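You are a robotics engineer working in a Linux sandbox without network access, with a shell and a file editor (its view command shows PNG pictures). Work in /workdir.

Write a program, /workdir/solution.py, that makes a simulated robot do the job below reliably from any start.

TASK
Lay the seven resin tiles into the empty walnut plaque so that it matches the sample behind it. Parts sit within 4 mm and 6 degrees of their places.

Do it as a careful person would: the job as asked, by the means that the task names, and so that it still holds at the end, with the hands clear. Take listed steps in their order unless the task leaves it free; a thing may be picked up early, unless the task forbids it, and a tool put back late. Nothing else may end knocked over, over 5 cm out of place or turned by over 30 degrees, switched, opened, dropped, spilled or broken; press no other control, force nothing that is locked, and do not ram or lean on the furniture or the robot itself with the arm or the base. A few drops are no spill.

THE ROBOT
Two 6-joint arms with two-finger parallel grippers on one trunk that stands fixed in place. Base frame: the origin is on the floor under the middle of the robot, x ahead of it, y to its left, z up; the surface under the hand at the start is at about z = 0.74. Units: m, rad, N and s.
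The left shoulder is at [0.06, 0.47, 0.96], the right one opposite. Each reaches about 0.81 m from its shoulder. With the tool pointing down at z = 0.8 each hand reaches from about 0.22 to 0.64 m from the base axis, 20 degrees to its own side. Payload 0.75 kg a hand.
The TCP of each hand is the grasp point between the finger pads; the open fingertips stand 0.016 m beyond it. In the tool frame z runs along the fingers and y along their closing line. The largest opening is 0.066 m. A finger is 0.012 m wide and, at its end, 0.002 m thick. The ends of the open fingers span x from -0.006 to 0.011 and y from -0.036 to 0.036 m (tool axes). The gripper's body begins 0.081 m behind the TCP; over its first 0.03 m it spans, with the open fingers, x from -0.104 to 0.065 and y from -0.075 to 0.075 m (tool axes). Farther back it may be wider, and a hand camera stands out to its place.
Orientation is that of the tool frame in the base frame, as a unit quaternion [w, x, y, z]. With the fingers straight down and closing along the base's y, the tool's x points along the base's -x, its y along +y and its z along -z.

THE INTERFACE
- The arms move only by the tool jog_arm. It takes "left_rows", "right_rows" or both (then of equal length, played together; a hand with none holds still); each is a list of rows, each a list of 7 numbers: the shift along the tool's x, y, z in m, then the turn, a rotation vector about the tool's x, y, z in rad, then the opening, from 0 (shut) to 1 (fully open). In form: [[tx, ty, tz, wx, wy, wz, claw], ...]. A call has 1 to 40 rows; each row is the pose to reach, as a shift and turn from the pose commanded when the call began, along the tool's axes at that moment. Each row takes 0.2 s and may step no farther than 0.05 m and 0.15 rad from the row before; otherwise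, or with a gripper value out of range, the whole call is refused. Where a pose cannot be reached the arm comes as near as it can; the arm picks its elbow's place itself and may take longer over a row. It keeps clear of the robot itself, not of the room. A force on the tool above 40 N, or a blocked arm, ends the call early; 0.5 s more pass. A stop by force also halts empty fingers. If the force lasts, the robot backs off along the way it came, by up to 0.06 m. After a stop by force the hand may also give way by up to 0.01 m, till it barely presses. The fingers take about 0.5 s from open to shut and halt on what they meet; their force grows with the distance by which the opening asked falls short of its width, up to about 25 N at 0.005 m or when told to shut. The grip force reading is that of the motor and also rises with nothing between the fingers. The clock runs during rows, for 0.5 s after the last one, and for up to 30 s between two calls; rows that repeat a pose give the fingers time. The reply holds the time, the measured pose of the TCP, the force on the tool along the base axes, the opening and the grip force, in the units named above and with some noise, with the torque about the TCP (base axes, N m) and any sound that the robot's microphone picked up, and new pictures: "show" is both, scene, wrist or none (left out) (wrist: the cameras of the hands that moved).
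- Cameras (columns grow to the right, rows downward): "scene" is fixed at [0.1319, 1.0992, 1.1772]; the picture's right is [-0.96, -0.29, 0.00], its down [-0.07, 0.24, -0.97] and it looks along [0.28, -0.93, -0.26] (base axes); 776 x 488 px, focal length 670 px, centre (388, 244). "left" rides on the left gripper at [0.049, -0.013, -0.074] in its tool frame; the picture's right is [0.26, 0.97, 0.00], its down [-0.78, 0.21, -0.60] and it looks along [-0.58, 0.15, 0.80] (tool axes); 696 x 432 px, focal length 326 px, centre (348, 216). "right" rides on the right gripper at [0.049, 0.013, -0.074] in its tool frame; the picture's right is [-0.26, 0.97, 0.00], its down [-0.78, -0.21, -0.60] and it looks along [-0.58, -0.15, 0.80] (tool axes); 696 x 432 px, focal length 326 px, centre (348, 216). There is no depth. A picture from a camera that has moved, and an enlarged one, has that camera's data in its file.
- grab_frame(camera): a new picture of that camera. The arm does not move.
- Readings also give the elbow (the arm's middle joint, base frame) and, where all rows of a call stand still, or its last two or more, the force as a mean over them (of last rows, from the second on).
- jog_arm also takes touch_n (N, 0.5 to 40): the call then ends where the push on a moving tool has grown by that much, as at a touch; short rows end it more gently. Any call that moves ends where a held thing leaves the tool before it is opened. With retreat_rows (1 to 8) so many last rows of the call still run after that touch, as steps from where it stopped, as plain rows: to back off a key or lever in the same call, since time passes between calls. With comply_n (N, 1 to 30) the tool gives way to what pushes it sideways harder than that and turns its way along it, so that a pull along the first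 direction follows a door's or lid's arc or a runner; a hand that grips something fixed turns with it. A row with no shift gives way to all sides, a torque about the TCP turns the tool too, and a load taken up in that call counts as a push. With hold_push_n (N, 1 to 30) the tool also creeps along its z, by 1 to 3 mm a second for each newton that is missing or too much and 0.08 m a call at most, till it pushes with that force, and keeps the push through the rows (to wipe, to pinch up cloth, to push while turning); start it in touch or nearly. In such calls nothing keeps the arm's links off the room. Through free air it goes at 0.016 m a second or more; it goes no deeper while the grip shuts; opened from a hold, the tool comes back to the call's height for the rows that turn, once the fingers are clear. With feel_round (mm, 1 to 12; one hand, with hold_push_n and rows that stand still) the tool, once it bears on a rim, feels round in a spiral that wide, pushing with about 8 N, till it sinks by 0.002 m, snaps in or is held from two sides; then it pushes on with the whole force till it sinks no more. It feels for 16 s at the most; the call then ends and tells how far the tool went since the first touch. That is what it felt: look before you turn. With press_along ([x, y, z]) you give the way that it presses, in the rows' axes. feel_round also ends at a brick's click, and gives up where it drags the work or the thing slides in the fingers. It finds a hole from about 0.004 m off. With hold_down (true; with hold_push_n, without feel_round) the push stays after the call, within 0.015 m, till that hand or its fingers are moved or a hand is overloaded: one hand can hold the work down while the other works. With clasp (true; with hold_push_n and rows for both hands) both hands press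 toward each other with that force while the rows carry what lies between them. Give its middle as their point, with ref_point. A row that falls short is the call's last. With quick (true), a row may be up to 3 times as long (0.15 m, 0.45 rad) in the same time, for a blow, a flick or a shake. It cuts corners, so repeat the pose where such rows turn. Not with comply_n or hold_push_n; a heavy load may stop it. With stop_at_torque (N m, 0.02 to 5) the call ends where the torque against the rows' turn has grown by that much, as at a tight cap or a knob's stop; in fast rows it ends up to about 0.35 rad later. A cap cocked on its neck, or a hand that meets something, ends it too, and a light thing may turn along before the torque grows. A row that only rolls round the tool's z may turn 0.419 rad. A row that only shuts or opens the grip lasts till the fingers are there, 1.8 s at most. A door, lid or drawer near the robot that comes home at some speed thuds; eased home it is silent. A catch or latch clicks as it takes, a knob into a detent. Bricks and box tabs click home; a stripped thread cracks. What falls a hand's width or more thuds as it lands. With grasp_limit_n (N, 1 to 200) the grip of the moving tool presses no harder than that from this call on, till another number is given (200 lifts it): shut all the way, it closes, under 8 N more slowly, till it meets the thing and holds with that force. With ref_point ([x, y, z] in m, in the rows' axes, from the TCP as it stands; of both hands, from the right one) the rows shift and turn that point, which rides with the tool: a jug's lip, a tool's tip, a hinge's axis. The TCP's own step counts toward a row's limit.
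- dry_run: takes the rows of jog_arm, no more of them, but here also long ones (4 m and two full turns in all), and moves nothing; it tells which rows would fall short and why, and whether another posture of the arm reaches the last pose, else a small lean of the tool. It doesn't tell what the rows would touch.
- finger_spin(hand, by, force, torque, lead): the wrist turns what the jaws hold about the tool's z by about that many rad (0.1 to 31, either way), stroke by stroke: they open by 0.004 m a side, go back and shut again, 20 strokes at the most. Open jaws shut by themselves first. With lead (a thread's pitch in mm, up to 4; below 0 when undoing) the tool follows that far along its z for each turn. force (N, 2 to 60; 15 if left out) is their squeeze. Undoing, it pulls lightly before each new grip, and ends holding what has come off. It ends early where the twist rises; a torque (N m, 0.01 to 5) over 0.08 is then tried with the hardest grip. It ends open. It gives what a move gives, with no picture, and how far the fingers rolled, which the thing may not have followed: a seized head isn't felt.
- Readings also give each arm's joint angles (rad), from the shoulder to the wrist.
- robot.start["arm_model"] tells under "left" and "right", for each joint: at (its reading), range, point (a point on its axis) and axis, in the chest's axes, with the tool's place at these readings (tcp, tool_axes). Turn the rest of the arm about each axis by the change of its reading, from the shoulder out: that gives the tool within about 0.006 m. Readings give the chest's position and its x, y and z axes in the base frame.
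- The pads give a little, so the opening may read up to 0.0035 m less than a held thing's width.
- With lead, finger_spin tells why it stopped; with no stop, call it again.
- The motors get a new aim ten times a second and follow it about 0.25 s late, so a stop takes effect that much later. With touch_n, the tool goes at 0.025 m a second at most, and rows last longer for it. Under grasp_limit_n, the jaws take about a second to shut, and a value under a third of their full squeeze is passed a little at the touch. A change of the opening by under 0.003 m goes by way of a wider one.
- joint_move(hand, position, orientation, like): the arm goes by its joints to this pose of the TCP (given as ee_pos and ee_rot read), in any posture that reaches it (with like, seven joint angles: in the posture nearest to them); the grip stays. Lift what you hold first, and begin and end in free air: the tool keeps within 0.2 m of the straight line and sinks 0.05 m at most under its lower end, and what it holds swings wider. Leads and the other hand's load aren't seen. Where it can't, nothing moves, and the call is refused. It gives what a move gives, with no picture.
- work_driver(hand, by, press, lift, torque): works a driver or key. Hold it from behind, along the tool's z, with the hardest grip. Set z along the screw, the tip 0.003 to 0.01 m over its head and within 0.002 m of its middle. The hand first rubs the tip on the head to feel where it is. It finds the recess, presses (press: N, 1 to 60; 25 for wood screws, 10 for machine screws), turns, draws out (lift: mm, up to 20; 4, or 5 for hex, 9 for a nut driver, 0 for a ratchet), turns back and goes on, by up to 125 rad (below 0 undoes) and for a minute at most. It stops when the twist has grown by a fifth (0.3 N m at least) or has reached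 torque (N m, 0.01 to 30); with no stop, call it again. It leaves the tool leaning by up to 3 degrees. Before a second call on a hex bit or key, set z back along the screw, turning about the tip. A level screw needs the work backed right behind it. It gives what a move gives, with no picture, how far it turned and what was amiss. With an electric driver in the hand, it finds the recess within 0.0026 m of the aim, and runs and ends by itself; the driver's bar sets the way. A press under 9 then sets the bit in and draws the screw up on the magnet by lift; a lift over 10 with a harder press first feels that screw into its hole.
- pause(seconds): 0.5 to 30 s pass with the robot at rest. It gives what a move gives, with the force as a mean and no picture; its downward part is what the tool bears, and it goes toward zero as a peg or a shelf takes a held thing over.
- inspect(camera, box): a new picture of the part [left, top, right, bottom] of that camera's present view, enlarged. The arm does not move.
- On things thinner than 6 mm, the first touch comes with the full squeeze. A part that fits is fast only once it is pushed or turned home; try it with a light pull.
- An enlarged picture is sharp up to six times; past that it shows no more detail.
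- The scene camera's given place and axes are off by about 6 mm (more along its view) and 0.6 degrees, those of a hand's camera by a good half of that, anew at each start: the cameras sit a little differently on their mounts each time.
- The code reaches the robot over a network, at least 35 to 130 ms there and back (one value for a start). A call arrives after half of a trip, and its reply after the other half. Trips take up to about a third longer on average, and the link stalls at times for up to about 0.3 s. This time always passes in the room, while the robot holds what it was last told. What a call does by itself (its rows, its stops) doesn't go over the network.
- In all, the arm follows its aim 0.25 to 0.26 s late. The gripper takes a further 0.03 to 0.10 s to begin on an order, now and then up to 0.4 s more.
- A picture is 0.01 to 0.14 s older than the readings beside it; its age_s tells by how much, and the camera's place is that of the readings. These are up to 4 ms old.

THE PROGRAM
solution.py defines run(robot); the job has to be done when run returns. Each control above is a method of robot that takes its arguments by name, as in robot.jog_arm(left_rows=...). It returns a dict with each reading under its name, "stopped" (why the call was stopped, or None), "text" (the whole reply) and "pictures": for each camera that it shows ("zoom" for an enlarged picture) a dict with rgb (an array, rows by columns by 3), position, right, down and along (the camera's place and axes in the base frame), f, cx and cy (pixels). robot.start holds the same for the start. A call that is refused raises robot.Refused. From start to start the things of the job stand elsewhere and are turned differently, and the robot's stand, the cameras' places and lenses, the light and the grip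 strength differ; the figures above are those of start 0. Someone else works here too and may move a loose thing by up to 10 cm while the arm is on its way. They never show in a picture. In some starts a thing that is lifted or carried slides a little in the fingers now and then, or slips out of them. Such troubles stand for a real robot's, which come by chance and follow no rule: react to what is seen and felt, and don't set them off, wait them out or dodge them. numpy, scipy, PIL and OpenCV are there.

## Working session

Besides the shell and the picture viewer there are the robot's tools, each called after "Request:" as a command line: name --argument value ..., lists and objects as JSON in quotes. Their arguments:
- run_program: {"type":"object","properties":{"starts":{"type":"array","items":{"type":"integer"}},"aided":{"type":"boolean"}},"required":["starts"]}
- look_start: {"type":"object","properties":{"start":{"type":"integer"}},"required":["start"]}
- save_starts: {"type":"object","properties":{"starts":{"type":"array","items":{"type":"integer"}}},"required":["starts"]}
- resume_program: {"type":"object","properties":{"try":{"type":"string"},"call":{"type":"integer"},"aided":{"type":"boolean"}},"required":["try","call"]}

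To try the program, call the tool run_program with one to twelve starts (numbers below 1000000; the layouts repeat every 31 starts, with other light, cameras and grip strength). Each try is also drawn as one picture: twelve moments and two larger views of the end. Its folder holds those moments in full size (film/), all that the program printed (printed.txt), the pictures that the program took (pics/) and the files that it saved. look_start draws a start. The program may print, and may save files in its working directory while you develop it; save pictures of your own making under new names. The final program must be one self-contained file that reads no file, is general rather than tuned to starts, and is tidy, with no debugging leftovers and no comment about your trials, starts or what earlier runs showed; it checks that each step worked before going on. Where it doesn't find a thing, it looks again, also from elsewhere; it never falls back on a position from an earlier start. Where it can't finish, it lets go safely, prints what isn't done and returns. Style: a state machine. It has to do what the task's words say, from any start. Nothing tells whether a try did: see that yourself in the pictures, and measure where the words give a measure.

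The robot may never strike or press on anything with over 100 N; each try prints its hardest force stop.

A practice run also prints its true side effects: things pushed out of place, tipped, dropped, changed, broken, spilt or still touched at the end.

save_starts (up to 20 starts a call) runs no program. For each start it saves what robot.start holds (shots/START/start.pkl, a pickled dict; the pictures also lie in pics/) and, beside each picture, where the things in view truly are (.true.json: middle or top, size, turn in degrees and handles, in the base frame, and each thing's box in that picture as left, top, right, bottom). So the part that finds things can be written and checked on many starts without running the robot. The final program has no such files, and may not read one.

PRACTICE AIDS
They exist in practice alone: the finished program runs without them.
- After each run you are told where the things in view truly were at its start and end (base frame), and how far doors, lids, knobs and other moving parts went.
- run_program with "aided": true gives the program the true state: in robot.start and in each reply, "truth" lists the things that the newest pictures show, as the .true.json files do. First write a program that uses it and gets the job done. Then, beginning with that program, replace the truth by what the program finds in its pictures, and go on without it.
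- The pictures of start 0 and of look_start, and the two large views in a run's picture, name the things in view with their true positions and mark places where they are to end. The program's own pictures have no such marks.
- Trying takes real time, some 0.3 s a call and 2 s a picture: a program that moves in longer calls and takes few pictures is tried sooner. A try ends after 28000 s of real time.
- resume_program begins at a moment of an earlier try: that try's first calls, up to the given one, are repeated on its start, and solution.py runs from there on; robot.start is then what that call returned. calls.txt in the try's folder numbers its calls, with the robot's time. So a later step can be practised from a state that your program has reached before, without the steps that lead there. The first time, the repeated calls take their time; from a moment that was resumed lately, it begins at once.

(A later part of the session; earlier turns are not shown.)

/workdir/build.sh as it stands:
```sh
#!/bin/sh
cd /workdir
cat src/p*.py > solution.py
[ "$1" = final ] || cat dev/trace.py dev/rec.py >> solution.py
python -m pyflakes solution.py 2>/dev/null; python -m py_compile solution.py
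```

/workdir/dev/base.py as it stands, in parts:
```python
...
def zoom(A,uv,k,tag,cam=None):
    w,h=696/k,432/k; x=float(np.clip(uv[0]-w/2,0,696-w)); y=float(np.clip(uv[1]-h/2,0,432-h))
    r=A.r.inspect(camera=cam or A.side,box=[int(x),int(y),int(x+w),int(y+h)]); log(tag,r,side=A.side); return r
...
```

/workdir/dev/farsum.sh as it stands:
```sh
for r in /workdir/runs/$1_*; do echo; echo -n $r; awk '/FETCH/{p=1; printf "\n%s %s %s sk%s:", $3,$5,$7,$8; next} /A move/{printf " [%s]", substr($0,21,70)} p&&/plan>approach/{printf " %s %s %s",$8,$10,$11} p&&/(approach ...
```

Request:
run_program --starts '[332,333,334,335,336,337,338,339,340,357,358,362]'

```text
start 332: the program ran to its end; ended at 636 s after 265 calls; force stops 0; side effects: none; picture: runs/035_start332/film.png
truly, at the start (base frame, m): green inlay tile middle [0.458, 0.139, 0.758], turned -60.0 degrees; pink inlay tile middle [0.486, 0.239, 0.758], turned -165.0 degrees; orange inlay tile middle [0.57, 0.143, 0.758], turned -25.0 degrees; white inlay tile middle [0.598, 0.233, 0.758], turned -50.0 degrees; teal inlay tile middle [0.455, -0.263, 0.758], turned 79.0 degrees; purple inlay tile middle [0.506, -0.402, 0.758], turned 114.0 degrees; blue inlay tile middle [0.587, -0.269, 0.758], turned -55.0 degrees; empty walnut plaque middle [0.532, -0.06, 0.758], turned -90.0 degrees
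truly, at the end (base frame, m): green inlay tile middle [0.561, -0.113, 0.771], turned -89.0 degrees; pink inlay tile middle [0.504, -0.069, 0.771], turned -90.0 degrees; orange inlay tile middle [0.511, -0.119, 0.771], turned -90.0 degrees; white inlay tile middle [0.533, -0.062, 0.771], turned -90.0 degrees; teal inlay tile middle [0.556, -0.004, 0.771], turned -90.0 degrees; purple inlay tile middle [0.562, -0.062, 0.771], turned -90.0 degrees; blue inlay tile middle [0.51, -0.004, 0.771], turned -90.0 degrees
All seven tiles are in place.

start 333: the program ran to its end; ended at 637 s after 266 calls; force stops 0; side effects: none; picture: runs/035_start333/film.png
truly, at the start (base frame, m): green inlay tile middle [0.458, 0.139, 0.758], turned -60.0 degrees; pink inlay tile middle [0.486, 0.239, 0.758], turned -165.0 degrees; orange inlay tile middle [0.57, 0.143, 0.758], turned -25.0 degrees; white inlay tile middle [0.605, 0.256, 0.758], turned 56.0 degrees; teal inlay tile middle [0.468, -0.255, 0.758], turned -170.0 degrees; purple inlay tile middle [0.52, -0.386, 0.758], turned 100.0 degrees; blue inlay tile middle [0.605, -0.262, 0.758], turned -55.0 degrees; empty walnut plaque middle [0.532, -0.06, 0.758], turned -90.0 degrees
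truly, at the end (base frame, m): green inlay tile middle [0.561, -0.113, 0.771], turned -89.0 degrees; pink inlay tile middle [0.504, -0.07, 0.771], turned -90.0 degrees; orange inlay tile middle [0.511, -0.119, 0.771], turned -90.0 degrees; white inlay tile middle [0.534, -0.061, 0.771], turned -90.0 degrees; teal inlay tile middle [0.556, -0.003, 0.771], turned -90.0 degrees; purple inlay tile middle [0.562, -0.062, 0.771], turned -90.0 degrees; blue inlay tile middle [0.509, -0.003, 0.771], turned -90.0 degrees
All seven tiles are in place.

start 334: the program ran to its end; ended at 630 s after 260 calls; force stops 0; side effects: none; picture: runs/035_start334/film.png
truly, at the start (base frame, m): green inlay tile middle [0.458, 0.189, 0.758], turned -60.0 degrees; pink inlay tile middle [0.486, 0.289, 0.758], turned -165.0 degrees; orange inlay tile middle [0.57, 0.193, 0.758], turned -25.0 degrees; white inlay tile middle [0.598, 0.283, 0.758], turned -50.0 degrees; teal inlay tile middle [0.468, -0.205, 0.758], turned -170.0 degrees; purple inlay tile middle [0.54, -0.412, 0.749], turned -119.0 degrees; blue inlay tile middle [0.579, -0.194, 0.758], turned -150.0 degrees; empty walnut plaque middle [0.532, -0.01, 0.758], turned -90.0 degrees; inlay work board middle [0.672, -0.01, 0.748], turned -90.0 degrees
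truly, at the end (base frame, m): green inlay tile middle [0.56, -0.063, 0.771], turned -90.0 degrees; pink inlay tile middle [0.503, -0.02, 0.771], turned -90.0 degrees; orange inlay tile middle [0.51, -0.07, 0.771], turned -90.0 degrees; white inlay tile middle [0.532, -0.014, 0.771], turned -90.0 degrees; teal inlay tile middle [0.555, 0.046, 0.771], turned -90.0 degrees; purple inlay tile middle [0.561, -0.014, 0.771], turned -90.0 degrees; blue inlay tile middle [0.509, 0.046, 0.771], turned -90.0 degrees
All seven tiles are in place.

start 335: the program ran to its end; ended at 653 s after 280 calls; force stops 0; side effects: none; picture: runs/035_start335/film.png
truly, at the start (base frame, m): green inlay tile middle [0.458, 0.189, 0.758], turned -60.0 degrees; pink inlay tile middle [0.473, 0.296, 0.758], turned -43.0 degrees; orange inlay tile middle [0.57, 0.193, 0.758], turned -25.0 degrees; white inlay tile middle [0.598, 0.283, 0.758], turned -50.0 degrees; teal inlay tile middle [0.468, -0.205, 0.758], turned -170.0 degrees; purple inlay tile middle [0.462, -0.44, 0.749], turned -18.0 degrees; blue inlay tile middle [0.587, -0.219, 0.758], turned -55.0 degrees; empty walnut plaque middle [0.532, -0.01, 0.758], turned -90.0 degrees
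truly, at the end (base frame, m): green inlay tile middle [0.561, -0.063, 0.771], turned -90.0 degrees; pink inlay tile middle [0.503, -0.019, 0.771], turned -90.0 degrees; orange inlay tile middle [0.511, -0.069, 0.771], turned -90.0 degrees; white inlay tile middle [0.533, -0.014, 0.771], turned -90.0 degrees; teal inlay tile middle [0.555, 0.046, 0.771], turned -90.0 degrees; purple inlay tile middle [0.561, -0.012, 0.771], turned -90.0 degrees; blue inlay tile middle [0.508, 0.046, 0.771], turned -90.0 degrees
All seven tiles are in place.

start 336: the program ran to its end; ended at 760 s after 319 calls; force stops 0; side effects: none; picture: runs/035_start336/film.png
truly, at the start (base frame, m): green inlay tile middle [0.458, 0.239, 0.758], turned -60.0 degrees; pink inlay tile middle [0.465, 0.363, 0.758], turned 84.0 degrees; orange inlay tile middle [0.57, 0.243, 0.758], turned -25.0 degrees; white inlay tile middle [0.598, 0.333, 0.758], turned -50.0 degrees; teal inlay tile middle [0.468, -0.155, 0.758], turned -170.0 degrees; purple inlay tile middle [0.504, -0.292, 0.758], turned -131.0 degrees; blue inlay tile middle [0.587, -0.168, 0.758], turned -55.0 degrees; empty walnut plaque middle [0.532, 0.04, 0.758], turned -90.0 degrees
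truly, at the end (base frame, m): green inlay tile middle [0.56, -0.014, 0.771], turned -90.0 degrees; pink inlay tile middle [0.503, 0.031, 0.771], turned -90.0 degrees; orange inlay tile middle [0.51, -0.02, 0.771], turned -90.0 degrees; white inlay tile middle [0.532, 0.035, 0.771], turned -90.0 degrees; teal inlay tile middle [0.555, 0.095, 0.771], turned -90.0 degrees; purple inlay tile middle [0.561, 0.034, 0.771], turned -90.0 degrees; blue inlay tile middle [0.508, 0.095, 0.771], turned -90.0 degrees
A move ended early: stopped in row 8 (right hand): the held thing left the tool; the commanded pose is now the measured one
All seven tiles are in place.

start 337: the program ran to its end; ended at 732 s after 313 calls; force stops 0; side effects: none; picture: runs/035_start337/film.png
truly, at the start (base frame, m): green inlay tile middle [0.447, 0.195, 0.758], turned 30.0 degrees; pink inlay tile middle [0.486, 0.289, 0.758], turned -165.0 degrees; orange inlay tile middle [0.57, 0.193, 0.758], turned -25.0 degrees; white inlay tile middle [0.598, 0.283, 0.758], turned -50.0 degrees; teal inlay tile middle [0.468, -0.205, 0.758], turned -170.0 degrees; purple inlay tile middle [0.503, -0.319, 0.758], turned -40.0 degrees; blue inlay tile middle [0.567, -0.218, 0.758], turned 120.0 degrees; empty walnut plaque middle [0.532, -0.01, 0.758], turned -90.0 degrees
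truly, at the end (base frame, m): green inlay tile middle [0.56, -0.063, 0.771], turned -88.0 degrees; pink inlay tile middle [0.503, -0.019, 0.771], turned -90.0 degrees; orange inlay tile middle [0.51, -0.07, 0.771], turned -90.0 degrees; white inlay tile middle [0.533, -0.014, 0.771], turned -90.0 degrees; teal inlay tile middle [0.554, 0.046, 0.771], turned -90.0 degrees; purple inlay tile middle [0.561, -0.013, 0.771], turned -90.0 degrees; blue inlay tile middle [0.508, 0.046, 0.771], turned -90.0 degrees
All seven tiles are in place.

start 338: the program ran to its end; ended at 700 s after 286 calls; force stops 0; side effects: none; picture: runs/035_start338/film.png
truly, at the start (base frame, m): green inlay tile middle [0.458, 0.189, 0.758], turned -60.0 degrees; pink inlay tile middle [0.486, 0.289, 0.758], turned -165.0 degrees; orange inlay tile middle [0.57, 0.193, 0.758], turned -25.0 degrees; white inlay tile middle [0.598, 0.283, 0.758], turned -50.0 degrees; teal inlay tile middle [0.477, -0.201, 0.758], turned -33.0 degrees; purple inlay tile middle [0.487, -0.35, 0.758], turned -127.0 degrees; blue inlay tile middle [0.587, -0.218, 0.758], turned -55.0 degrees; empty walnut plaque middle [0.532, -0.01, 0.758], turned -90.0 degrees; inlay work board middle [0.672, -0.01, 0.748], turned -90.0 degrees; finished sample middle [0.772, -0.01, 0.846], turned -90.0 degrees
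truly, at the end (base frame, m): green inlay tile middle [0.561, -0.063, 0.771], turned -90.0 degrees; pink inlay tile middle [0.503, -0.019, 0.771], turned -90.0 degrees; orange inlay tile middle [0.511, -0.069, 0.771], turned -90.0 degrees; white inlay tile middle [0.532, -0.013, 0.771], turned -90.0 degrees; teal inlay tile middle [0.555, 0.047, 0.771], turned -90.0 degrees; purple inlay tile middle [0.561, -0.013, 0.771], turned -90.0 degrees; blue inlay tile middle [0.51, 0.047, 0.771], turned -90.0 degrees
All seven tiles are in place.

start 339: the program ran to its end; ended at 721 s after 300 calls; force stops 0; side effects: none; picture: runs/035_start339/film.png
truly, at the start (base frame, m): green inlay tile middle [0.458, 0.189, 0.758], turned -60.0 degrees; pink inlay tile middle [0.463, 0.309, 0.758], turned 90.0 degrees; orange inlay tile middle [0.57, 0.193, 0.758], turned -25.0 degrees; white inlay tile middle [0.589, 0.307, 0.758], turned 150.0 degrees; teal inlay tile middle [0.468, -0.205, 0.758], turned -170.0 degrees; purple inlay tile middle [0.519, -0.377, 0.758], turned 56.0 degrees; blue inlay tile middle [0.587, -0.218, 0.758], turned -55.0 degrees; empty walnut plaque middle [0.532, -0.01, 0.758], turned -90.0 degrees; inlay work board middle [0.672, -0.01, 0.748], turned -90.0 degrees; finished sample middle [0.772, -0.01, 0.846], turned -90.0 degrees
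truly, at the end (base frame, m): green inlay tile middle [0.56, -0.064, 0.771], turned -90.0 degrees; pink inlay tile middle [0.503, -0.02, 0.771], turned -90.0 degrees; orange inlay tile middle [0.51, -0.07, 0.771], turned -90.0 degrees; white inlay tile middle [0.533, -0.013, 0.771], turned -90.0 degrees; teal inlay tile middle [0.555, 0.045, 0.771], turned -90.0 degrees; purple inlay tile middle [0.561, -0.013, 0.771], turned -90.0 degrees; blue inlay tile middle [0.508, 0.045, 0.771], turned -90.0 degrees
All seven tiles are in place.

start 340: the program ran to its end; ended at 749 s after 314 calls; force stops 0; side effects: none; picture: runs/035_start340/film.png
truly, at the start (base frame, m): green inlay tile middle [0.458, 0.089, 0.758], turned -60.0 degrees; pink inlay tile middle [0.486, 0.189, 0.758], turned -165.0 degrees; orange inlay tile middle [0.57, 0.093, 0.758], turned -25.0 degrees; white inlay tile middle [0.598, 0.183, 0.758], turned -50.0 degrees; teal inlay tile middle [0.468, -0.305, 0.758], turned -170.0 degrees; purple inlay tile middle [0.489, -0.451, 0.758], turned -112.0 degrees; blue inlay tile middle [0.587, -0.319, 0.758], turned -55.0 degrees; empty walnut plaque middle [0.532, -0.11, 0.758], turned -90.0 degrees
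truly, at the end (base frame, m): green inlay tile middle [0.56, -0.164, 0.771], turned -90.0 degrees; pink inlay tile middle [0.502, -0.121, 0.771], turned -90.0 degrees; orange inlay tile middle [0.51, -0.17, 0.771], turned -90.0 degrees; white inlay tile middle [0.529, -0.115, 0.771], turned -90.0 degrees; teal inlay tile middle [0.554, -0.054, 0.771], turned -90.0 degrees; purple inlay tile middle [0.56, -0.115, 0.771], turned -89.0 degrees; blue inlay tile middle [0.508, -0.054, 0.771], turned -90.0 degrees; empty walnut plaque middle [0.531, -0.11, 0.758], turned -90.0 degrees
A move ended early: stopped in row 13 (right hand): the held thing left the tool; the commanded pose is now the measured one
All seven tiles are in place.

start 357: the program ran to its end; ended at 615 s after 260 calls; force stops 0; side effects: none; picture: runs/035_start357/film.png
truly, at the start (base frame, m): green inlay tile middle [0.458, 0.189, 0.758], turned -60.0 degrees; pink inlay tile middle [0.486, 0.289, 0.758], turned -165.0 degrees; orange inlay tile middle [0.57, 0.193, 0.758], turned -25.0 degrees; white inlay tile middle [0.598, 0.283, 0.758], turned -50.0 degrees; teal inlay tile middle [0.468, -0.205, 0.758], turned -170.0 degrees; purple inlay tile middle [0.512, -0.387, 0.757], turned 119.0 degrees; blue inlay tile middle [0.587, -0.219, 0.758], turned -55.0 degrees; empty walnut plaque middle [0.532, -0.01, 0.758], turned -90.0 degrees
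truly, at the end (base frame, m): green inlay tile middle [0.561, -0.063, 0.771], turned -89.0 degrees; pink inlay tile middle [0.504, -0.02, 0.771], turned -90.0 degrees; orange inlay tile middle [0.511, -0.069, 0.771], turned -90.0 degrees; white inlay tile middle [0.533, -0.013, 0.771], turned -91.0 degrees; teal inlay tile middle [0.553, 0.047, 0.771], turned -90.0 degrees; purple inlay tile middle [0.562, -0.012, 0.771], turned -90.0 degrees; blue inlay tile middle [0.509, 0.046, 0.771], turned -90.0 degrees
All seven tiles are in place.

start 358: the program ran to its end; ended at 671 s after 276 calls; force stops 0; side effects: none; picture: runs/035_start358/film.png
truly, at the start (base frame, m): green inlay tile middle [0.458, 0.189, 0.758], turned -60.0 degrees; pink inlay tile middle [0.486, 0.289, 0.758], turned -165.0 degrees; orange inlay tile middle [0.57, 0.193, 0.758], turned -25.0 degrees; white inlay tile middle [0.596, 0.295, 0.758], turned -156.0 degrees; teal inlay tile middle [0.468, -0.205, 0.758], turned -170.0 degrees; purple inlay tile middle [0.51, -0.351, 0.758], turned -109.0 degrees; blue inlay tile middle [0.588, -0.208, 0.758], turned -144.0 degrees; empty walnut plaque middle [0.532, -0.01, 0.758], turned -90.0 degrees; inlay work board middle [0.672, -0.01, 0.748], turned -90.0 degrees
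truly, at the end (base frame, m): green inlay tile middle [0.561, -0.063, 0.771], turned -90.0 degrees; pink inlay tile middle [0.503, -0.019, 0.771], turned -90.0 degrees; orange inlay tile middle [0.51, -0.07, 0.771], turned -90.0 degrees; white inlay tile middle [0.533, -0.013, 0.771], turned -90.0 degrees; teal inlay tile middle [0.555, 0.046, 0.771], turned -90.0 degrees; purple inlay tile middle [0.561, -0.012, 0.771], turned -90.0 degrees; blue inlay tile middle [0.508, 0.046, 0.771], turned -90.0 degrees
All seven tiles are in place.

start 362: the program ran to its end; ended at 942 s after 397 calls; force stops 0; side effects: none; picture: runs/035_start362/film.png
truly, at the start (base frame, m): green inlay tile middle [0.458, 0.239, 0.758], turned -60.0 degrees; pink inlay tile middle [0.486, 0.339, 0.758], turned -165.0 degrees; orange inlay tile middle [0.57, 0.243, 0.758], turned -25.0 degrees; white inlay tile middle [0.598, 0.333, 0.758], turned -50.0 degrees; teal inlay tile middle [0.468, -0.155, 0.758], turned -170.0 degrees; purple inlay tile middle [0.503, -0.27, 0.758], turned -40.0 degrees; blue inlay tile middle [0.593, -0.137, 0.758], turned 57.0 degrees; empty walnut plaque middle [0.532, 0.04, 0.758], turned -90.0 degrees
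truly, at the end (base frame, m): green inlay tile middle [0.559, -0.014, 0.771], turned -90.0 degrees; pink inlay tile middle [0.504, 0.031, 0.771], turned -90.0 degrees; orange inlay tile middle [0.511, -0.02, 0.771], turned -90.0 degrees; white inlay tile middle [0.533, 0.038, 0.771], turned -90.0 degrees; teal inlay tile middle [0.555, 0.096, 0.771], turned -90.0 degrees; purple inlay tile middle [0.562, 0.035, 0.771], turned -90.0 degrees; blue inlay tile middle [0.509, 0.096, 0.771], turned -90.0 degrees
All seven tiles are in place.
```

```bash
cd /workdir; cp solution.py dev/final_035.py; cp -r src dev/src_035; python - <<'E'
import glob
from PIL import Image
W=Image.new('RGB',(1200,800))
for k,s in enumerate((333,336,340,362)):
    f=sorted(glob.glob(f'/workdir/runs/035_start{s}/pics/*zoom.png'))[-1]
    im=Image.open(f).convert('RGB').rotate(180);im.thumbnail((600,400));W.paste(im,(600*(k%2),400*(k//2)))
W.save('/tmp/m1.png')
E
./build.sh
```

```text
(no output)
```

View /tmp/m1.png

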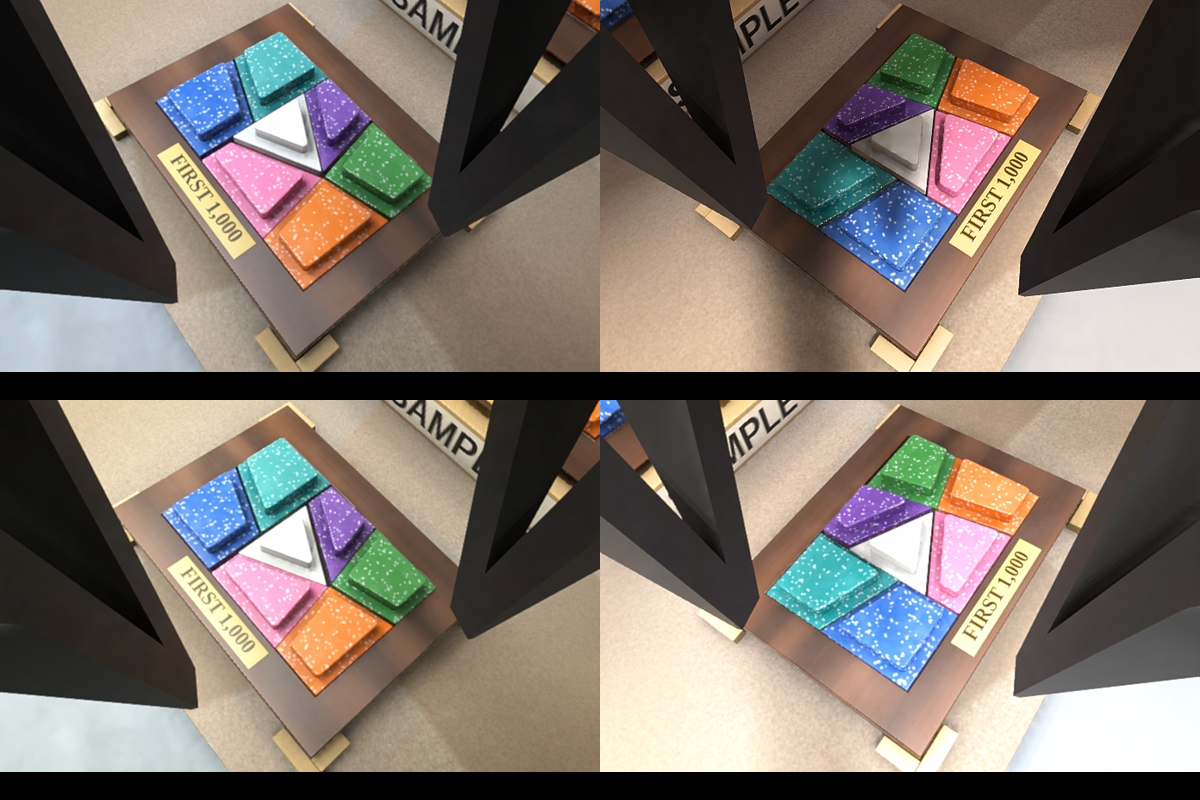

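Request:
run_program --starts '[362,21]' --aided true

```text
start 362: the program ran to its end; ended at 917 s after 386 calls; force stops 0; side effects: none; picture: runs/036_start362/film.png
truly, at the start (base frame, m): green inlay tile middle [0.458, 0.239, 0.758], turned -60.0 degrees; pink inlay tile middle [0.486, 0.339, 0.758], turned -165.0 degrees; orange inlay tile middle [0.57, 0.243, 0.758], turned -25.0 degrees; white inlay tile middle [0.598, 0.333, 0.758], turned -50.0 degrees; teal inlay tile middle [0.468, -0.155, 0.758], turned -170.0 degrees; purple inlay tile middle [0.503, -0.27, 0.758], turned -40.0 degrees; blue inlay tile middle [0.593, -0.137, 0.758], turned 57.0 degrees; empty walnut plaque middle [0.532, 0.04, 0.758], turned -90.0 degrees
truly, at the end (base frame, m): green inlay tile middle [0.559, -0.014, 0.771], turned -90.0 degrees; pink inlay tile middle [0.503, 0.029, 0.771], turned -90.0 degrees; orange inlay tile middle [0.51, -0.02, 0.771], turned -90.0 degrees; white inlay tile middle [0.532, 0.036, 0.771], turned -90.0 degrees; teal inlay tile middle [0.555, 0.096, 0.771], turned -90.0 degrees; purple inlay tile middle [0.561, 0.037, 0.771], turned -90.0 degrees; blue inlay tile middle [0.508, 0.096, 0.771], turned -90.0 degrees
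All seven tiles are in place.

start 21: the program ran to its end; ended at 795 s after 338 calls; force stops 0; side effects: none; picture: runs/036_start21/film.png
truly, at the start (base frame, m): green inlay tile middle [0.458, 0.239, 0.758], turned -60.0 degrees; pink inlay tile middle [0.486, 0.339, 0.758], turned -165.0 degrees; orange inlay tile middle [0.57, 0.243, 0.758], turned -25.0 degrees; white inlay tile middle [0.598, 0.333, 0.758], turned -50.0 degrees; teal inlay tile middle [0.468, -0.155, 0.758], turned -170.0 degrees; purple inlay tile middle [0.503, -0.27, 0.758], turned -40.0 degrees; blue inlay tile middle [0.593, -0.137, 0.758], turned 57.0 degrees; empty walnut plaque middle [0.532, 0.04, 0.758], turned -90.0 degrees; inlay work board middle [0.672, 0.04, 0.748], turned -90.0 degrees; finished sample middle [0.772, 0.04, 0.846], turned -90.0 degrees
truly, at the end (base frame, m): green inlay tile middle [0.561, -0.014, 0.771], turned -90.0 degrees; pink inlay tile middle [0.504, 0.029, 0.771], turned -90.0 degrees; orange inlay tile middle [0.511, -0.02, 0.771], turned -90.0 degrees; white inlay tile middle [0.534, 0.035, 0.771], turned -90.0 degrees; teal inlay tile middle [0.556, 0.094, 0.771], turned -90.0 degrees; purple inlay tile middle [0.562, 0.035, 0.771], turned -90.0 degrees; blue inlay tile middle [0.509, 0.095, 0.771], turned -90.0 degrees
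All seven tiles are in place.
```

```bash
cd /workdir; cp dev/final_035.py solution.py; for s in 362 21; do echo == $s; grep "A move\|plan>\|>search\|insert>release\|grasp>[wr]\|lift>re" runs/036_start$s/out.txt | sed 's/plan>approach ==//; s/seated//' | cut -c1-100; done
```

```text
== 362
#24-26 82s read_sample>search
#31-30 97s  blue right stop c8.2 h69 l-12 w43.9 room 4.1  False
#45-44 134s  blue left FINAL c3.4 h-180 l-6 w43.4 room 4.1  False
#69-68 186s  orange left FINAL c6.8 h-74 l30 w50.3 room 4.1  False
#97-96 253s  teal right stop c7.5 h-180 l-6 w43.4 room 3.0  False
#115-114 294s  teal left FINAL c3.7 h0 l18 w43.4 room 3.0  False
#141-140 352s  green left stop c9.3 h-168 l6 w43.2 room 2.4  False
#155-154 384s  green right FINAL c5.7 h12 l36 w43.2 room 2.4  False
#182-181 449s  pink left FINAL c4.9 h-62 l18 w34.7 room 1.5  False
#207-206 503s  purple right stop c10.4 h62 l-6 w26.4 room 1.7  False
#224-223 543s  purple left stop c9.4 h-118 l-0 w26.4 room 1.7  False
#241-240 580s  purple left FINAL c6.1 h0 l39 w37.2 room 1.7  False
#243-248 599s grasp>withdraw
#251-250 605s  purple left FINAL c8.1 h0 l39 w37.2 room 1.7  False
#252-256 618s grasp>withdraw
#259-258 624s  purple left FINAL c10.1 h0 l39 w37.2 room 1.7  False
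#260-265 638s grasp>withdraw
#268-267 644s  purple left FINAL c12.1 h0 l39 w37.2 room 1.7  False
#269-275 660s grasp>withdraw
#278-277 666s  purple left FINAL c14.1 h0 l39 w37.2 room 1.7  False
#279-283 680s grasp>withdraw
#286-285 686s  purple left FINAL c16.1 h0 l39 w37.2 room 1.7  False
#287-291 698s grasp>withdraw
#294-293 704s  purple left stop c18.1 h62 l6 w26.4 room 1.7  False
#312-311 743s  purple right FINAL c14.8 h-118 l-48 w26.4 room 1.7  False
#343-342 816s  blue left FINAL c3.0 h0 l6 w43.4 room 1.5  True
#361-360 857s  white left FINAL c3.4 h-62 l18 w32.2 room 1.7  False
#386-385 911s plan>finish
== 21
#24-26 80s read_sample>search
#31-30 95s  blue right stop c8.2 h69 l-12 w43.9 room 4.1  False
#45-44 131s  blue left FINAL c3.4 h-180 l-6 w43.4 room 4.1  False
#68-67 182s  orange left FINAL c6.8 h-74 l30 w50.3 room 4.1  False
#92-91 238s  teal right stop c7.5 h-180 l-6 w43.4 room 3.0  False
#111-110 280s  teal left FINAL c3.7 h0 l18 w43.4 room 3.0  False
#115-119 300s grasp>withdraw
#122-121 305s  teal left FINAL c3.7 h0 l18 w43.4 room 3.0  False
#145-144 352s  green left stop c9.3 h-168 l6 w43.2 room 2.5  False
#159-158 383s  green right FINAL c5.7 h12 l36 w43.2 room 2.5  False
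#188-187 448s  pink left FINAL c4.9 h-62 l18 w34.7 room 1.5  False
#214-213 502s  purple right stop c10.4 h62 l-6 w26.4 room 1.6  False
#233-232 545s  purple left stop c9.4 h-118 l-0 w26.4 room 1.6  False
#250-249 582s  purple left FINAL c6.1 h0 l39 w37.2 room 1.6  False
#250-251 588s approach>search at 317.6 192.7 739.0 0.0 -0.1 149.3 tilt 0
#253-252 592s  purple left FINAL c8.1 h0 l39 w37.2 room 1.6  False
#254-259 610s grasp>withdraw
#262-261 616s  purple left FINAL c10.1 h0 l39 w37.2 room 1.6  False
#263-267 635s grasp>withdraw
#270-269 641s  purple left FINAL c12.1 h0 l39 w37.2 room 1.6  False
#295-294 700s  blue left FINAL c3.0 h0 l6 w43.4 room 1.5  True
#313-312 738s  white left FINAL c3.4 h-62 l18 w32.2 room 1.3  False
#338-337 790s plan>finish
```

```bash
cd /workdir; ls; ls dev src; cmp solution.py dev/final_035.py && echo same; wc -l solution.py src/*; cat build.sh; ls runs | tail -8
```

```text
__pycache__
build.sh
dev
pics
runs
shots
solution.py
src
start0
dev:
ba18.pkl
base.py
c1.py
c2.py
c3.py
c4.py
cal.py
cal18.pkl
cal18b.pkl
drop.py
ed.py
f1.py
f2.py
far.py
farsum.sh
final_024.py
final_035.py
flip.py
hick.py
io_.py
job1.py
job2.py
lib.py
mont.py
probe.py
rec.py
resume.py
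show.py
src_014
src_015
src_017
src_018
src_019
src_020
src_022
src_023
src_024
src_035
sum.sh
t1.pkl
t1.py
t2.py
t3.py
t4.py
t5.py
t6.pkl
t6.py
t7.py
trace.py
truths.pkl
u1.py
u10.py
u11.py
u12.py
u2.py
u3.py
u4.py
u5.py
u6.py
u7.py
u8.pkl
u8.py
u9.py
v1.py
v10.py
v11.py
v2.py
v3.py
v4.py
v5.py
v6.py
v7.py
v8.py
v9.py
w1.py
w2.py
w3.py
w4.py
w5.py
w6.py
w7.py
x1.py
x2.py
x2b.py
x3.pkl
x3.py
x3new.pkl
x4.py
x5.py
x6.py
x7.py
x8.py
x9.py
y1.py
y2.py
y3.py
y4.py
y5.py
y6.py
z1.py
z2.py
z3.py
z4.py
z5.py
z6.py
z7.py

src:
p1_geometry.py
p2_vision.py
p3_arm.py
p4_plan.py
p5_job.py
same
  1514 solution.py
   223 src/p1_geometry.py
   211 src/p2_vision.py
   256 src/p3_arm.py
   266 src/p4_plan.py
   558 src/p5_job.py
  3028 total
#!/bin/sh
cd /workdir
cat src/p*.py > solution.py
[ "$1" = final ] || cat dev/trace.py dev/rec.py >> solution.py
python -m pyflakes solution.py 2>/dev/null; python -m py_compile solution.py
035_start338
035_start339
035_start340
035_start357
035_start358
035_start362
036_start21
036_start362
```

```bash
cd /workdir; cat src/p1_geometry.py src/p2_vision.py
```

```text
"""Lay seven resin tiles into the walnut plaque so that it matches the sample.

Things are found by matching their edges in the hand cameras' pictures, and the plaque serves to calibrate the arms.
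The job is a state machine (see `Job`):

    prepare -> find_plaque -> read_sample -> search -> plan
    plan -> approach -> grasp -> lift -> carry
        -> insert -> slide -> release -> withdraw -> inspect -> plan     to lay a tile
        -> put_down -> release -> withdraw -> plan                       to fetch it closer, or for a new grip
        -> tip_over -> search -> plan                                    to turn it face up
    plan -> finish                                                       once all are measured in place

A move that ends early, or loses the tile, leads to `recover`.
"""
import itertools
from dataclasses import dataclass

import cv2
import numpy as np
from scipy.ndimage import gaussian_filter1d
from scipy.spatial.transform import Rotation

MM = 1e-3
DEG = np.pi / 180


# ---------------------------------------------------------------- geometry

def frame(shift=(0, 0, 0), turn=(0, 0, 0)):
    """A 4x4 pose from a shift and a rotation vector."""
    pose = np.eye(4)
    pose[:3, :3] = cv2.Rodrigues(np.array(turn, float))[0]
    pose[:3, 3] = shift
    return pose


def flat(x, y, z, yaw=0.0):
    return frame((x, y, z), (0, 0, yaw))


def nudge(vector):
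    return frame(vector[:3], vector[3:])


def as_vector(pose):
    return np.r_[pose[:3, 3], Rotation.from_matrix(pose[:3, :3]).as_rotvec()]


def inverse(pose):
    return np.linalg.inv(pose)


def moved(pose, points):
    """Points in the frame that `pose` is given in; many poses give a set of points each."""
    if pose.ndim > 2:
        return points @ np.swapaxes(pose[..., :3, :3], -1, -2) + pose[..., None, :3, 3]
    return np.asarray(points) @ pose[:3, :3].T + pose[:3, 3]


def shifted(pose, shift):
    pose = pose.copy()
    pose[..., :3, 3] += shift
    return pose


def raised(pose, height):
    return shifted(pose, (0, 0, height))


def backed_off(pose, distance):
    return pose @ frame((0, 0, -distance))


def levelled(pose, z):
    return flat(*pose[:2, 3], z, yaw_of(pose))


def yaw_of(pose):
    return np.arctan2(pose[1, 0] - pose[0, 1], pose[0, 0] + pose[1, 1])


def tilt_of(pose):
    return np.arccos(np.clip(pose[..., 2, 2], -1, 1))


def angle_between(pose, other):
    return np.linalg.norm(as_vector(inverse(pose) @ other)[3:])


def adjoint(pose):
    """Maps a small motion given in the frame `pose` to the frame that `pose` is given in."""
    out = np.zeros((6, 6))
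    out[:3, :3] = out[3:, 3:] = pose[:3, :3]
    out[:3, 3:] = np.cross(pose[:3, 3], pose[:3, :3].T).T
    return out


def spread(across, up, tilt, yaw):
    """Covariance of a pose, from standard deviations in mm and degrees; `across` and `tilt` may be pairs."""
    return np.diag(np.r_[np.ones(2) * across * MM, up * MM, np.ones(2) * tilt * DEG, yaw * DEG] ** 2)


def carried_over(pose, covariance):
    """A covariance given in the frame `pose`, in the frame that `pose` is given in."""
    return adjoint(pose) @ covariance @ adjoint(pose).T


def unit(vectors):
    return vectors / (np.linalg.norm(vectors, axis=-1, keepdims=True) + 1e-12)


def normals(polygon):
    """Outward normals of the sides of a counter-clockwise polygon."""
    return unit((np.roll(polygon, -1, 0) - polygon)[:, ::-1] * (1, -1))


def inset(polygon, distance):
    after = normals(polygon)
    before = np.roll(after, 1, 0)
    return polygon - distance * (after + before) / (1 + (after * before).sum(1, keepdims=True))


def rounded(polygon, radius):
    after = normals(polygon)
    before = np.roll(after, 1, 0)
    arcs = np.stack([before, unit(before + after), after], 1)
    return (inset(polygon, radius)[:, None] + radius * arcs).reshape(-1, 2)


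def rectangle(x0, x1, y0, y1):
    return np.array([(x1, y1), (x0, y1), (x0, y0), (x1, y0)], float)


def at_height(polygon, z):
    return np.c_[polygon, np.full(len(polygon), z)]


def grid(xs, ys, z):
    return np.stack(np.meshgrid(xs, ys, z), -1)[:, :, 0]


def prism(polygon, bottom, top):
    """A convex solid as rows (normal, offset) of its faces."""
    out = normals(polygon)
    return np.vstack([np.c_[at_height(out, 0), (out * polygon).sum(1)], (0, 0, 1, top), (0, 0, -1, -bottom)])


def outside(solid, points):
    """About how far the points lie outside a convex solid."""
    return (points @ solid[:, :3].T - solid[:, 3]).max(-1)


def pieces(start, end, length, trim=0.0):
    """A straight edge, less `trim` at either end, cut into short pieces."""
    full = np.linalg.norm(end - start)
    count = int(round((full - 2 * trim) / length))
    marks = start + unit(end - start) * np.linspace(trim, full - trim, max(count, 0) + 1)[:, None]
    return np.stack([marks[:-1], marks[1:]], 1)


def ring(polygon, z, length, trim):
    corners = at_height(polygon, z)
    return np.vstack([pieces(a, b, length, trim) for a, b in zip(corners, np.roll(corners, -1, 0))])


# ---------------------------------------------------------------- the parts

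@dataclass
class Shape:
    """What a thing looks like, in its own frame."""
    edges: np.ndarray           # short pieces of its straight edges
    solids: list                # convex solids that make it up
    tint: tuple = (0, 0, 0)     # weights on log RGB that rate it above its background


TABLE_Z = 0.74
BOARD_Z = TABLE_Z + 9 * MM
RIM_Z = BOARD_Z + 17.7 * MM
POCKET_DEPTH = 6.3 * MM
SEAT_Z = RIM_Z - 4.8 * MM       # the underside of a tile that lies in the pocket
PLAQUE_OUTLINE = rectangle(-82, 82, -110, 110) * MM
POCKET = rectangle(-57, 57, -85, 85) * MM
NAME_PLATE = rectangle(-77.5, -61.5, -45, 45) * MM
PLAQUE = Shape(
    np.vstack([ring(PLAQUE_OUTLINE, 0, 12 * MM, 4 * MM), ring(NAME_PLATE, 1 * MM, 12 * MM, 2 * MM),
               ring(POCKET, 0, 10 * MM, 3 * MM), ring(POCKET, -POCKET_DEPTH, 10 * MM, 3 * MM)]),
    [prism(np.array([PLAQUE_OUTLINE[i - 1], PLAQUE_OUTLINE[i], POCKET[i], POCKET[i - 1]]), -POCKET_DEPTH, 0)
     for i in range(4)])
BOARD = rectangle(-125, 405, -370, 370) * MM
SAMPLE_FACE = frame((230 * MM, 0, 105 * MM), (0, -60 * DEG, 0))
# The room that the sample on its easel takes up, in the plaque's frame.
EASEL = Shape(None, [prism(rectangle(155, 330, -130, 130) * MM, -30 * MM, 70 * MM),
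                     prism(rectangle(180, 330, -130, 130) * MM, 0, 190 * MM)])

# A tile is a thin foot with a smaller raised block on it.
FOOT_HEIGHT = 5.6 * MM
TILE_HEIGHT = 16.5 * MM
BLOCK_INSET = 6.8 * MM
BLOCK_RADIUS = 3 * MM
HALF_SEAM = 0.5 * MM
# In the order of laying: corners in the pattern (mm to the right and up), tint, hue in degrees, least saturation.
PATTERN_SIZE = np.array([168, 112])
PATTERN = {
    "blue": ([(0, 0), (58, 0), (58, 44), (0, 66)], (-0.5, -0.5, 1), -115, 0.15),
    "orange": ([(128, 0), (168, 0), (168, 70), (118, 56)], (1, -0.2, -0.8), 66, 0.45),
    "teal": ([(0, 66), (58, 44), (58, 112), (0, 112)], (-1, 0.9, 0.1), -152, 0.15),
    "green": ([(118, 56), (168, 70), (168, 112), (106, 112)], (-0.6, 1, -0.4), 154, 0.12),
    "pink": ([(58, 0), (128, 0), (118, 56), (58, 24)], (0.6, -1, 0.6), -4, 0.12),
    "purple": ([(58, 88), (118, 56), (106, 112), (58, 112)], (0.1, -1, 0.9), -57, 0.15),
    "white": ([(58, 24), (118, 56), (58, 88)], (-0.25, 0, 0.9), None, 0),
}


def tile_geometry(name):
    corners, tint = PATTERN[name][:2]
    outline = inset((np.array(corners) - PATTERN_SIZE / 2)[:, ::-1] * (MM, -MM), HALF_SEAM)
    middle = outline.mean(0)
    foot = outline - middle
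    block = rounded(inset(foot, BLOCK_INSET), BLOCK_RADIUS)
    shape = Shape(np.vstack([ring(foot, 0, 7 * MM, 2 * MM), ring(foot, FOOT_HEIGHT, 7 * MM, 2 * MM),
                             ring(block, FOOT_HEIGHT, 7 * MM, MM), ring(block, TILE_HEIGHT, 7 * MM, MM)]),
                  [prism(foot, 0, FOOT_HEIGHT), prism(block, FOOT_HEIGHT, TILE_HEIGHT)], tint)
    return middle, foot, block, shape


# ---------------------------------------------------------------- vision

def finger_shape(gap):
    """The outline of both fingers as their camera sees it, in the fingertips' frame."""
    front, back = np.array([4.9 * MM, gap / 2 - 0.2 * MM, 0]), np.array([-4.9 * MM, gap / 2 - 0.2 * MM, 0])
    outer = front + (0, 2.1 * MM, 0)
    edges = np.vstack([pieces(outer, outer + 30 * MM * FINGER_OUTER, 4 * MM, MM), pieces(front, back, 2 * MM, MM),
                       pieces(back, back + 44 * MM * FINGER_INNER, 5 * MM, MM)])
    return Shape(np.vstack([edges, edges * (1, -1, 1)]), [])


FINGER_OUTER = np.array([0.202, 0.440, -1])
FINGER_INNER = np.array([-0.358, 0.101, -1])
FINGER_HULLS = [np.array(points) * MM for points in (
    [(5, 0, 0), (5, 2, 0), (-5, 0, 0), (17, 28.5, -60), (-36, 8.5, -86), (-36, 45, -86)],
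    [(20, 9, -50), (20, 27, -46), (14, 36, -46), (20, 9, -70), (20, 36, -70), (-30, 9, -80), (-30, 50, -60)])]


def cast(origin, rays, solids):
    """Distance along each ray to the first face that it meets, and a number for that face."""
    distance, face = np.full(rays.shape[:-1], np.inf), np.full(rays.shape[:-1], -1)
    for index, solid in enumerate(solids):
        slope = rays @ solid[:, :3].T + 1e-12
        reach = (solid[:, 3] - solid[:, :3] @ origin) / slope
        entries = np.where(slope < 0, reach, -np.inf)
        enter, leave = entries.max(-1), np.where(slope > 0, reach, np.inf).min(-1)
        hit = (enter < leave) & (leave > 0) & (enter < distance)
        distance[hit], face[hit] = enter[hit], 100 * index + entries.argmax(-1)[hit]
    return distance, face


def contrast(difference):
    """The size of an RGB difference; a change of colour counts more than one of brightness."""
    return np.sqrt(difference.mean(-1) ** 2 + 9 * difference.var(-1))


@dataclass
class Match:
    """A shape laid over pictures."""
    pose: np.ndarray
    information: np.ndarray = None      # how tightly the pictures pin the pose, in the shape's frame
    pieces: int = 0                     # edge pieces that should show
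    support: float = 0.0                # the share of them that do

    @property
    def merit(self):
        return self.support * self.pieces / (self.pieces + 4)


class View:
    """One picture of a hand's camera, and the camera's pose."""

    def __init__(self, picture, pose, grey=(0, 0, 0)):
        self.rgb, self.pose, self.focal, self.grey = picture["rgb"], pose, picture["f"], np.array(grey)
        self.centre = np.array([picture["cx"], picture["cy"]]) - 0.5
        self.levels = self.rgb.astype(np.float32)
        self.free = np.zeros(self.rgb.shape[:2], np.uint8)
        self.free[3:-3, 3:-3] = 1

    def mask_fingers(self, tips, gap):
        hidden = np.zeros_like(self.free)
        for hull, side in itertools.product(FINGER_HULLS, (-1, 1)):
            pixels = self.project(moved(tips, (hull + (0, gap / 2, 0)) * (1, side, 1)))
            cv2.fillConvexPoly(hidden, cv2.convexHull(pixels.round().astype(np.int32)), 1)
        self.free[cv2.dilate(hidden, np.ones((7, 7))) > 0] = 0

    def project(self, points):
        local = (points - self.pose[:3, 3]) @ self.pose[:3, :3]
        return self.centre + self.focal * local[..., :2] / np.maximum(local[..., 2:], MM)

    def rays(self, pixels):
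        local = np.concatenate([(pixels - self.centre) / self.focal, np.ones_like(pixels[..., :1])], -1)
        return unit(local) @ self.pose[:3, :3].T

    def slid(self, pose, z):
        """The pose moved along its line of sight to this height."""
        sight = pose[:3, 3] - self.pose[:3, 3]
        return shifted(pose, (z - pose[2, 3]) * sight / sight[2])

    def is_free(self, pixels):
        spots = np.clip(pixels.round(), 0, np.array(self.free.shape[::-1]) - 1).astype(int)
        return self.free[spots[..., 1], spots[..., 0]] > 0

    def colours(self, pixels):
        spots = pixels.astype(np.float32).reshape(len(pixels), -1, 2)
        levels = cv2.remap(self.levels, spots, None, cv2.INTER_LINEAR, borderMode=cv2.BORDER_REPLICATE)
        return levels.reshape(*pixels.shape[:-1], 3)

    def chroma(self, pixels):
        """Colours as complex numbers, with the hue as their angle and the saturation as their size."""
        red, green, blue = np.moveaxis(np.log((self.colours(pixels) + 8) / (self.grey + 8)), -1, 0)
        return (red - green) / np.sqrt(2) + 1j * (red + green - 2 * blue) / np.sqrt(6)

    def sees(self, points, others):
        """Whether the points are in the picture, with nothing in front of them."""
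        pixels = self.project(points)
        clear = self.is_free(pixels)
        depth = np.linalg.norm(points - self.pose[:3, 3], axis=-1)
        for shape, pose in others:
            clear[clear] = self.meet(pixels[clear], shape, pose)[0] > depth[clear] - 2 * MM
        return clear

    def meet(self, pixels, shape, pose):
        back = inverse(pose)
        return cast(moved(back, self.pose[:3, 3]), self.rays(pixels) @ pose[:3, :3], shape.solids)

    def visible_edges(self, shape, pose, others):
        """The edge pieces that should show, each with the side (+1, -1, 0: none) on which the shape ends."""
        points = moved(pose, shape.edges)
        ends = self.project(points)
        across = unit((ends[:, 1] - ends[:, 0])[:, ::-1] * (1, -1))
        around = ends[:, :, None] + np.array([-3, 3])[:, None] * across[:, None, None]
        beside = ends.mean(1)[:, None] + np.array([-2.5, -0.2, 0.2, 2.5])[:, None] * across[:, None]
        depth = np.linalg.norm(points - self.pose[:3, 3], axis=2)
        keep = self.is_free(around).all((1, 2))
        distance, face = self.meet(beside, shape, pose)
        side = (face[:, 2] < 0).astype(int) - (face[:, 1] < 0)
        keep &= distance[:, 1:3].min(1) > depth.mean(1) - 2 * MM
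        clear = face[:, [0, 3]] == face[:, [1, 2]]
        if any(shape.tint):
            clear |= side[:, None] == (1, -1)
        keep &= clear.all(1)
        for other, other_pose in others:
            keep[keep] = (self.meet(around[keep], other, other_pose)[0] > depth[keep, :, None] - 2 * MM).all((1, 2))
        return np.flatnonzero(keep), side[keep]

    def edge_candidates(self, edges, side, tint, pose, radius):
        """The strongest steps in colour across each edge piece: their offsets in pixels, and strengths."""
        ends = self.project(moved(pose, edges))
        across = unit((ends[:, 1] - ends[:, 0])[:, ::-1] * (1, -1))
        offsets = np.arange(-2 * radius - 4, 2 * radius + 5) / 2
        along = ends[:, :1] + np.linspace(0, 1, 7)[:, None] * (ends[:, 1:] - ends[:, :1])
        pixels = along[:, None] + offsets[:, None, None] * across[:, None, None]
        profile = np.sort(self.colours(pixels), axis=2)[:, :, 1:5].mean(2)
        level = gaussian_filter1d(profile, 6, axis=1, mode="nearest")
        slope = 2 * gaussian_filter1d(profile, 1.4, axis=1, order=1, mode="nearest")
        size = contrast(slope)
        relative = slope / (level + 25)
        step = contrast(relative)
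        strength = step ** 2 / (step ** 2 + 0.025 ** 2)
        if any(tint):
            # Where glare bleaches the tint, the brightness falls instead.
            glare = cv2.dilate(profile.min(-1), np.ones((1, 9))) > 235
            fall = np.maximum(-side[:, None] * (relative @ tint), -side[:, None] * glare * relative.mean(-1))
            strength *= np.where(side[:, None] == 0, 0.6, 0.35 + 0.65 * np.clip(fall / 0.03, 0, 1))
        before, here, after = size[:, :-2], size[:, 1:-1], size[:, 2:]
        peak = (here > before) & (here >= after) & self.is_free(pixels[:, 1:-1, 3])
        places = offsets[1:-1] + 0.25 * peak * (after - before) / np.maximum(2 * here - before - after, 1e-6)
        strength = strength[:, 1:-1] * peak
        best = np.argsort(-strength, axis=1)[:, :9]
        strength = np.take_along_axis(strength, best, 1)
        strength[:, 3 + radius // 6:] = 0
        return np.take_along_axis(places, best, 1), strength

    def edge_motion(self, edges, pose):
        """Pixels that each edge piece moves across itself for a small motion of its shape."""
        ends = self.project(moved(pose, edges))
        across = unit((ends[:, 1] - ends[:, 0])[:, ::-1] * (1, -1))
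        middle = moved(pose, edges.mean(1))
        pull = np.stack([((self.project(middle + 1e-5 * axis) - self.project(middle)) * across).sum(1) / 1e-5
                         for axis in pose[:3, :3].T], 1)
        return np.c_[pull, np.cross(edges.mean(1), pull)]

    def evidence(self, shape, pose, covariance, others, widest):
        """For each edge piece that should show: how it moves, the steps near it, and what it could score."""
        seen, side = self.visible_edges(shape, pose, others)
        if len(seen) < 6:
            return None
        motion = self.edge_motion(shape.edges[seen], pose)
        doubt = np.sqrt(((motion @ covariance) * motion).sum(1))
        radius = int(np.clip(3 * doubt.mean() + 2, 4, widest))
        places, strength = self.edge_candidates(shape.edges[seen], side, shape.tint, pose, radius)
        return motion, doubt, places, strength, np.where((side == 0) & any(shape.tint), 0.6, 1)


def fit(views, shape, guess, covariance, others=(), starts=48):
    """Find the pose near `guess` at which the shape's edges lie on edges of the pictures."""
    pose, stiffness = guess, inverse(covariance)
    scatter = np.random.default_rng(0).normal(size=(starts, 6)) @ np.linalg.cholesky(covariance).T
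    scatter[0] = 0
    for widest in (40, 8, 4):
        evidence = list(filter(None, (view.evidence(shape, pose, covariance, others, widest) for view in views)))
        if not evidence:
            return Match(guess)
        motion, doubt, places, strength, full = map(np.concatenate, zip(*evidence))
        used = max(strength.any(0).sum(), 1)
        places, strength = places[:, :used], strength[:, :used]
        radius = np.clip(3 * doubt.mean() + 2, 4, widest)
        noise = 0.6 + 0.15 * MM * np.linalg.norm(motion[:, :3], axis=1)
        so_far = as_vector(inverse(guess) @ pose)
        trials = scatter * min(1.2, radius / (2.5 * doubt.mean()))
        for blur in np.geomspace(max(radius / 4, 1.2), 1, 7):
            miss = (places - (trials @ motion.T)[:, :, None]) / (blur * noise[:, None])
            vote = strength * np.exp(-0.5 * miss ** 2)
            vote /= (vote.sum(2, keepdims=True) + 0.2) * blur * noise[:, None] ** 2
            information = (motion.T * vote.sum(2)[:, None]) @ motion
            drive = (vote * places).sum(2) @ motion - stiffness @ so_far
            trials = np.linalg.solve(information + stiffness, drive[:, :, None])[:, :, 0]
        miss = (places - (trials @ motion.T)[:, :, None]) / noise[:, None]
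        score = (strength * np.exp(-0.5 * miss ** 2)).max(2).sum(1)
        best = np.argmax(score - 0.3 * (((trials + so_far) @ stiffness) * (trials + so_far)).sum(1))
        pose = pose @ nudge(trials[best])
    return Match(pose, information[best], len(full), score[best] / full.sum())


def refit(views, shape, guess, narrow, wide, others=(), rate=lambda match: match.merit):
    """Fit with little doubt and with much, and believe the second only if it rates clearly better."""
    near, far = fit(views, shape, guess, narrow, others), fit(views, shape, guess, wide, others, starts=200)
    return far if rate(far) > rate(near) + 0.06 / np.sqrt(len(views)) else near
```

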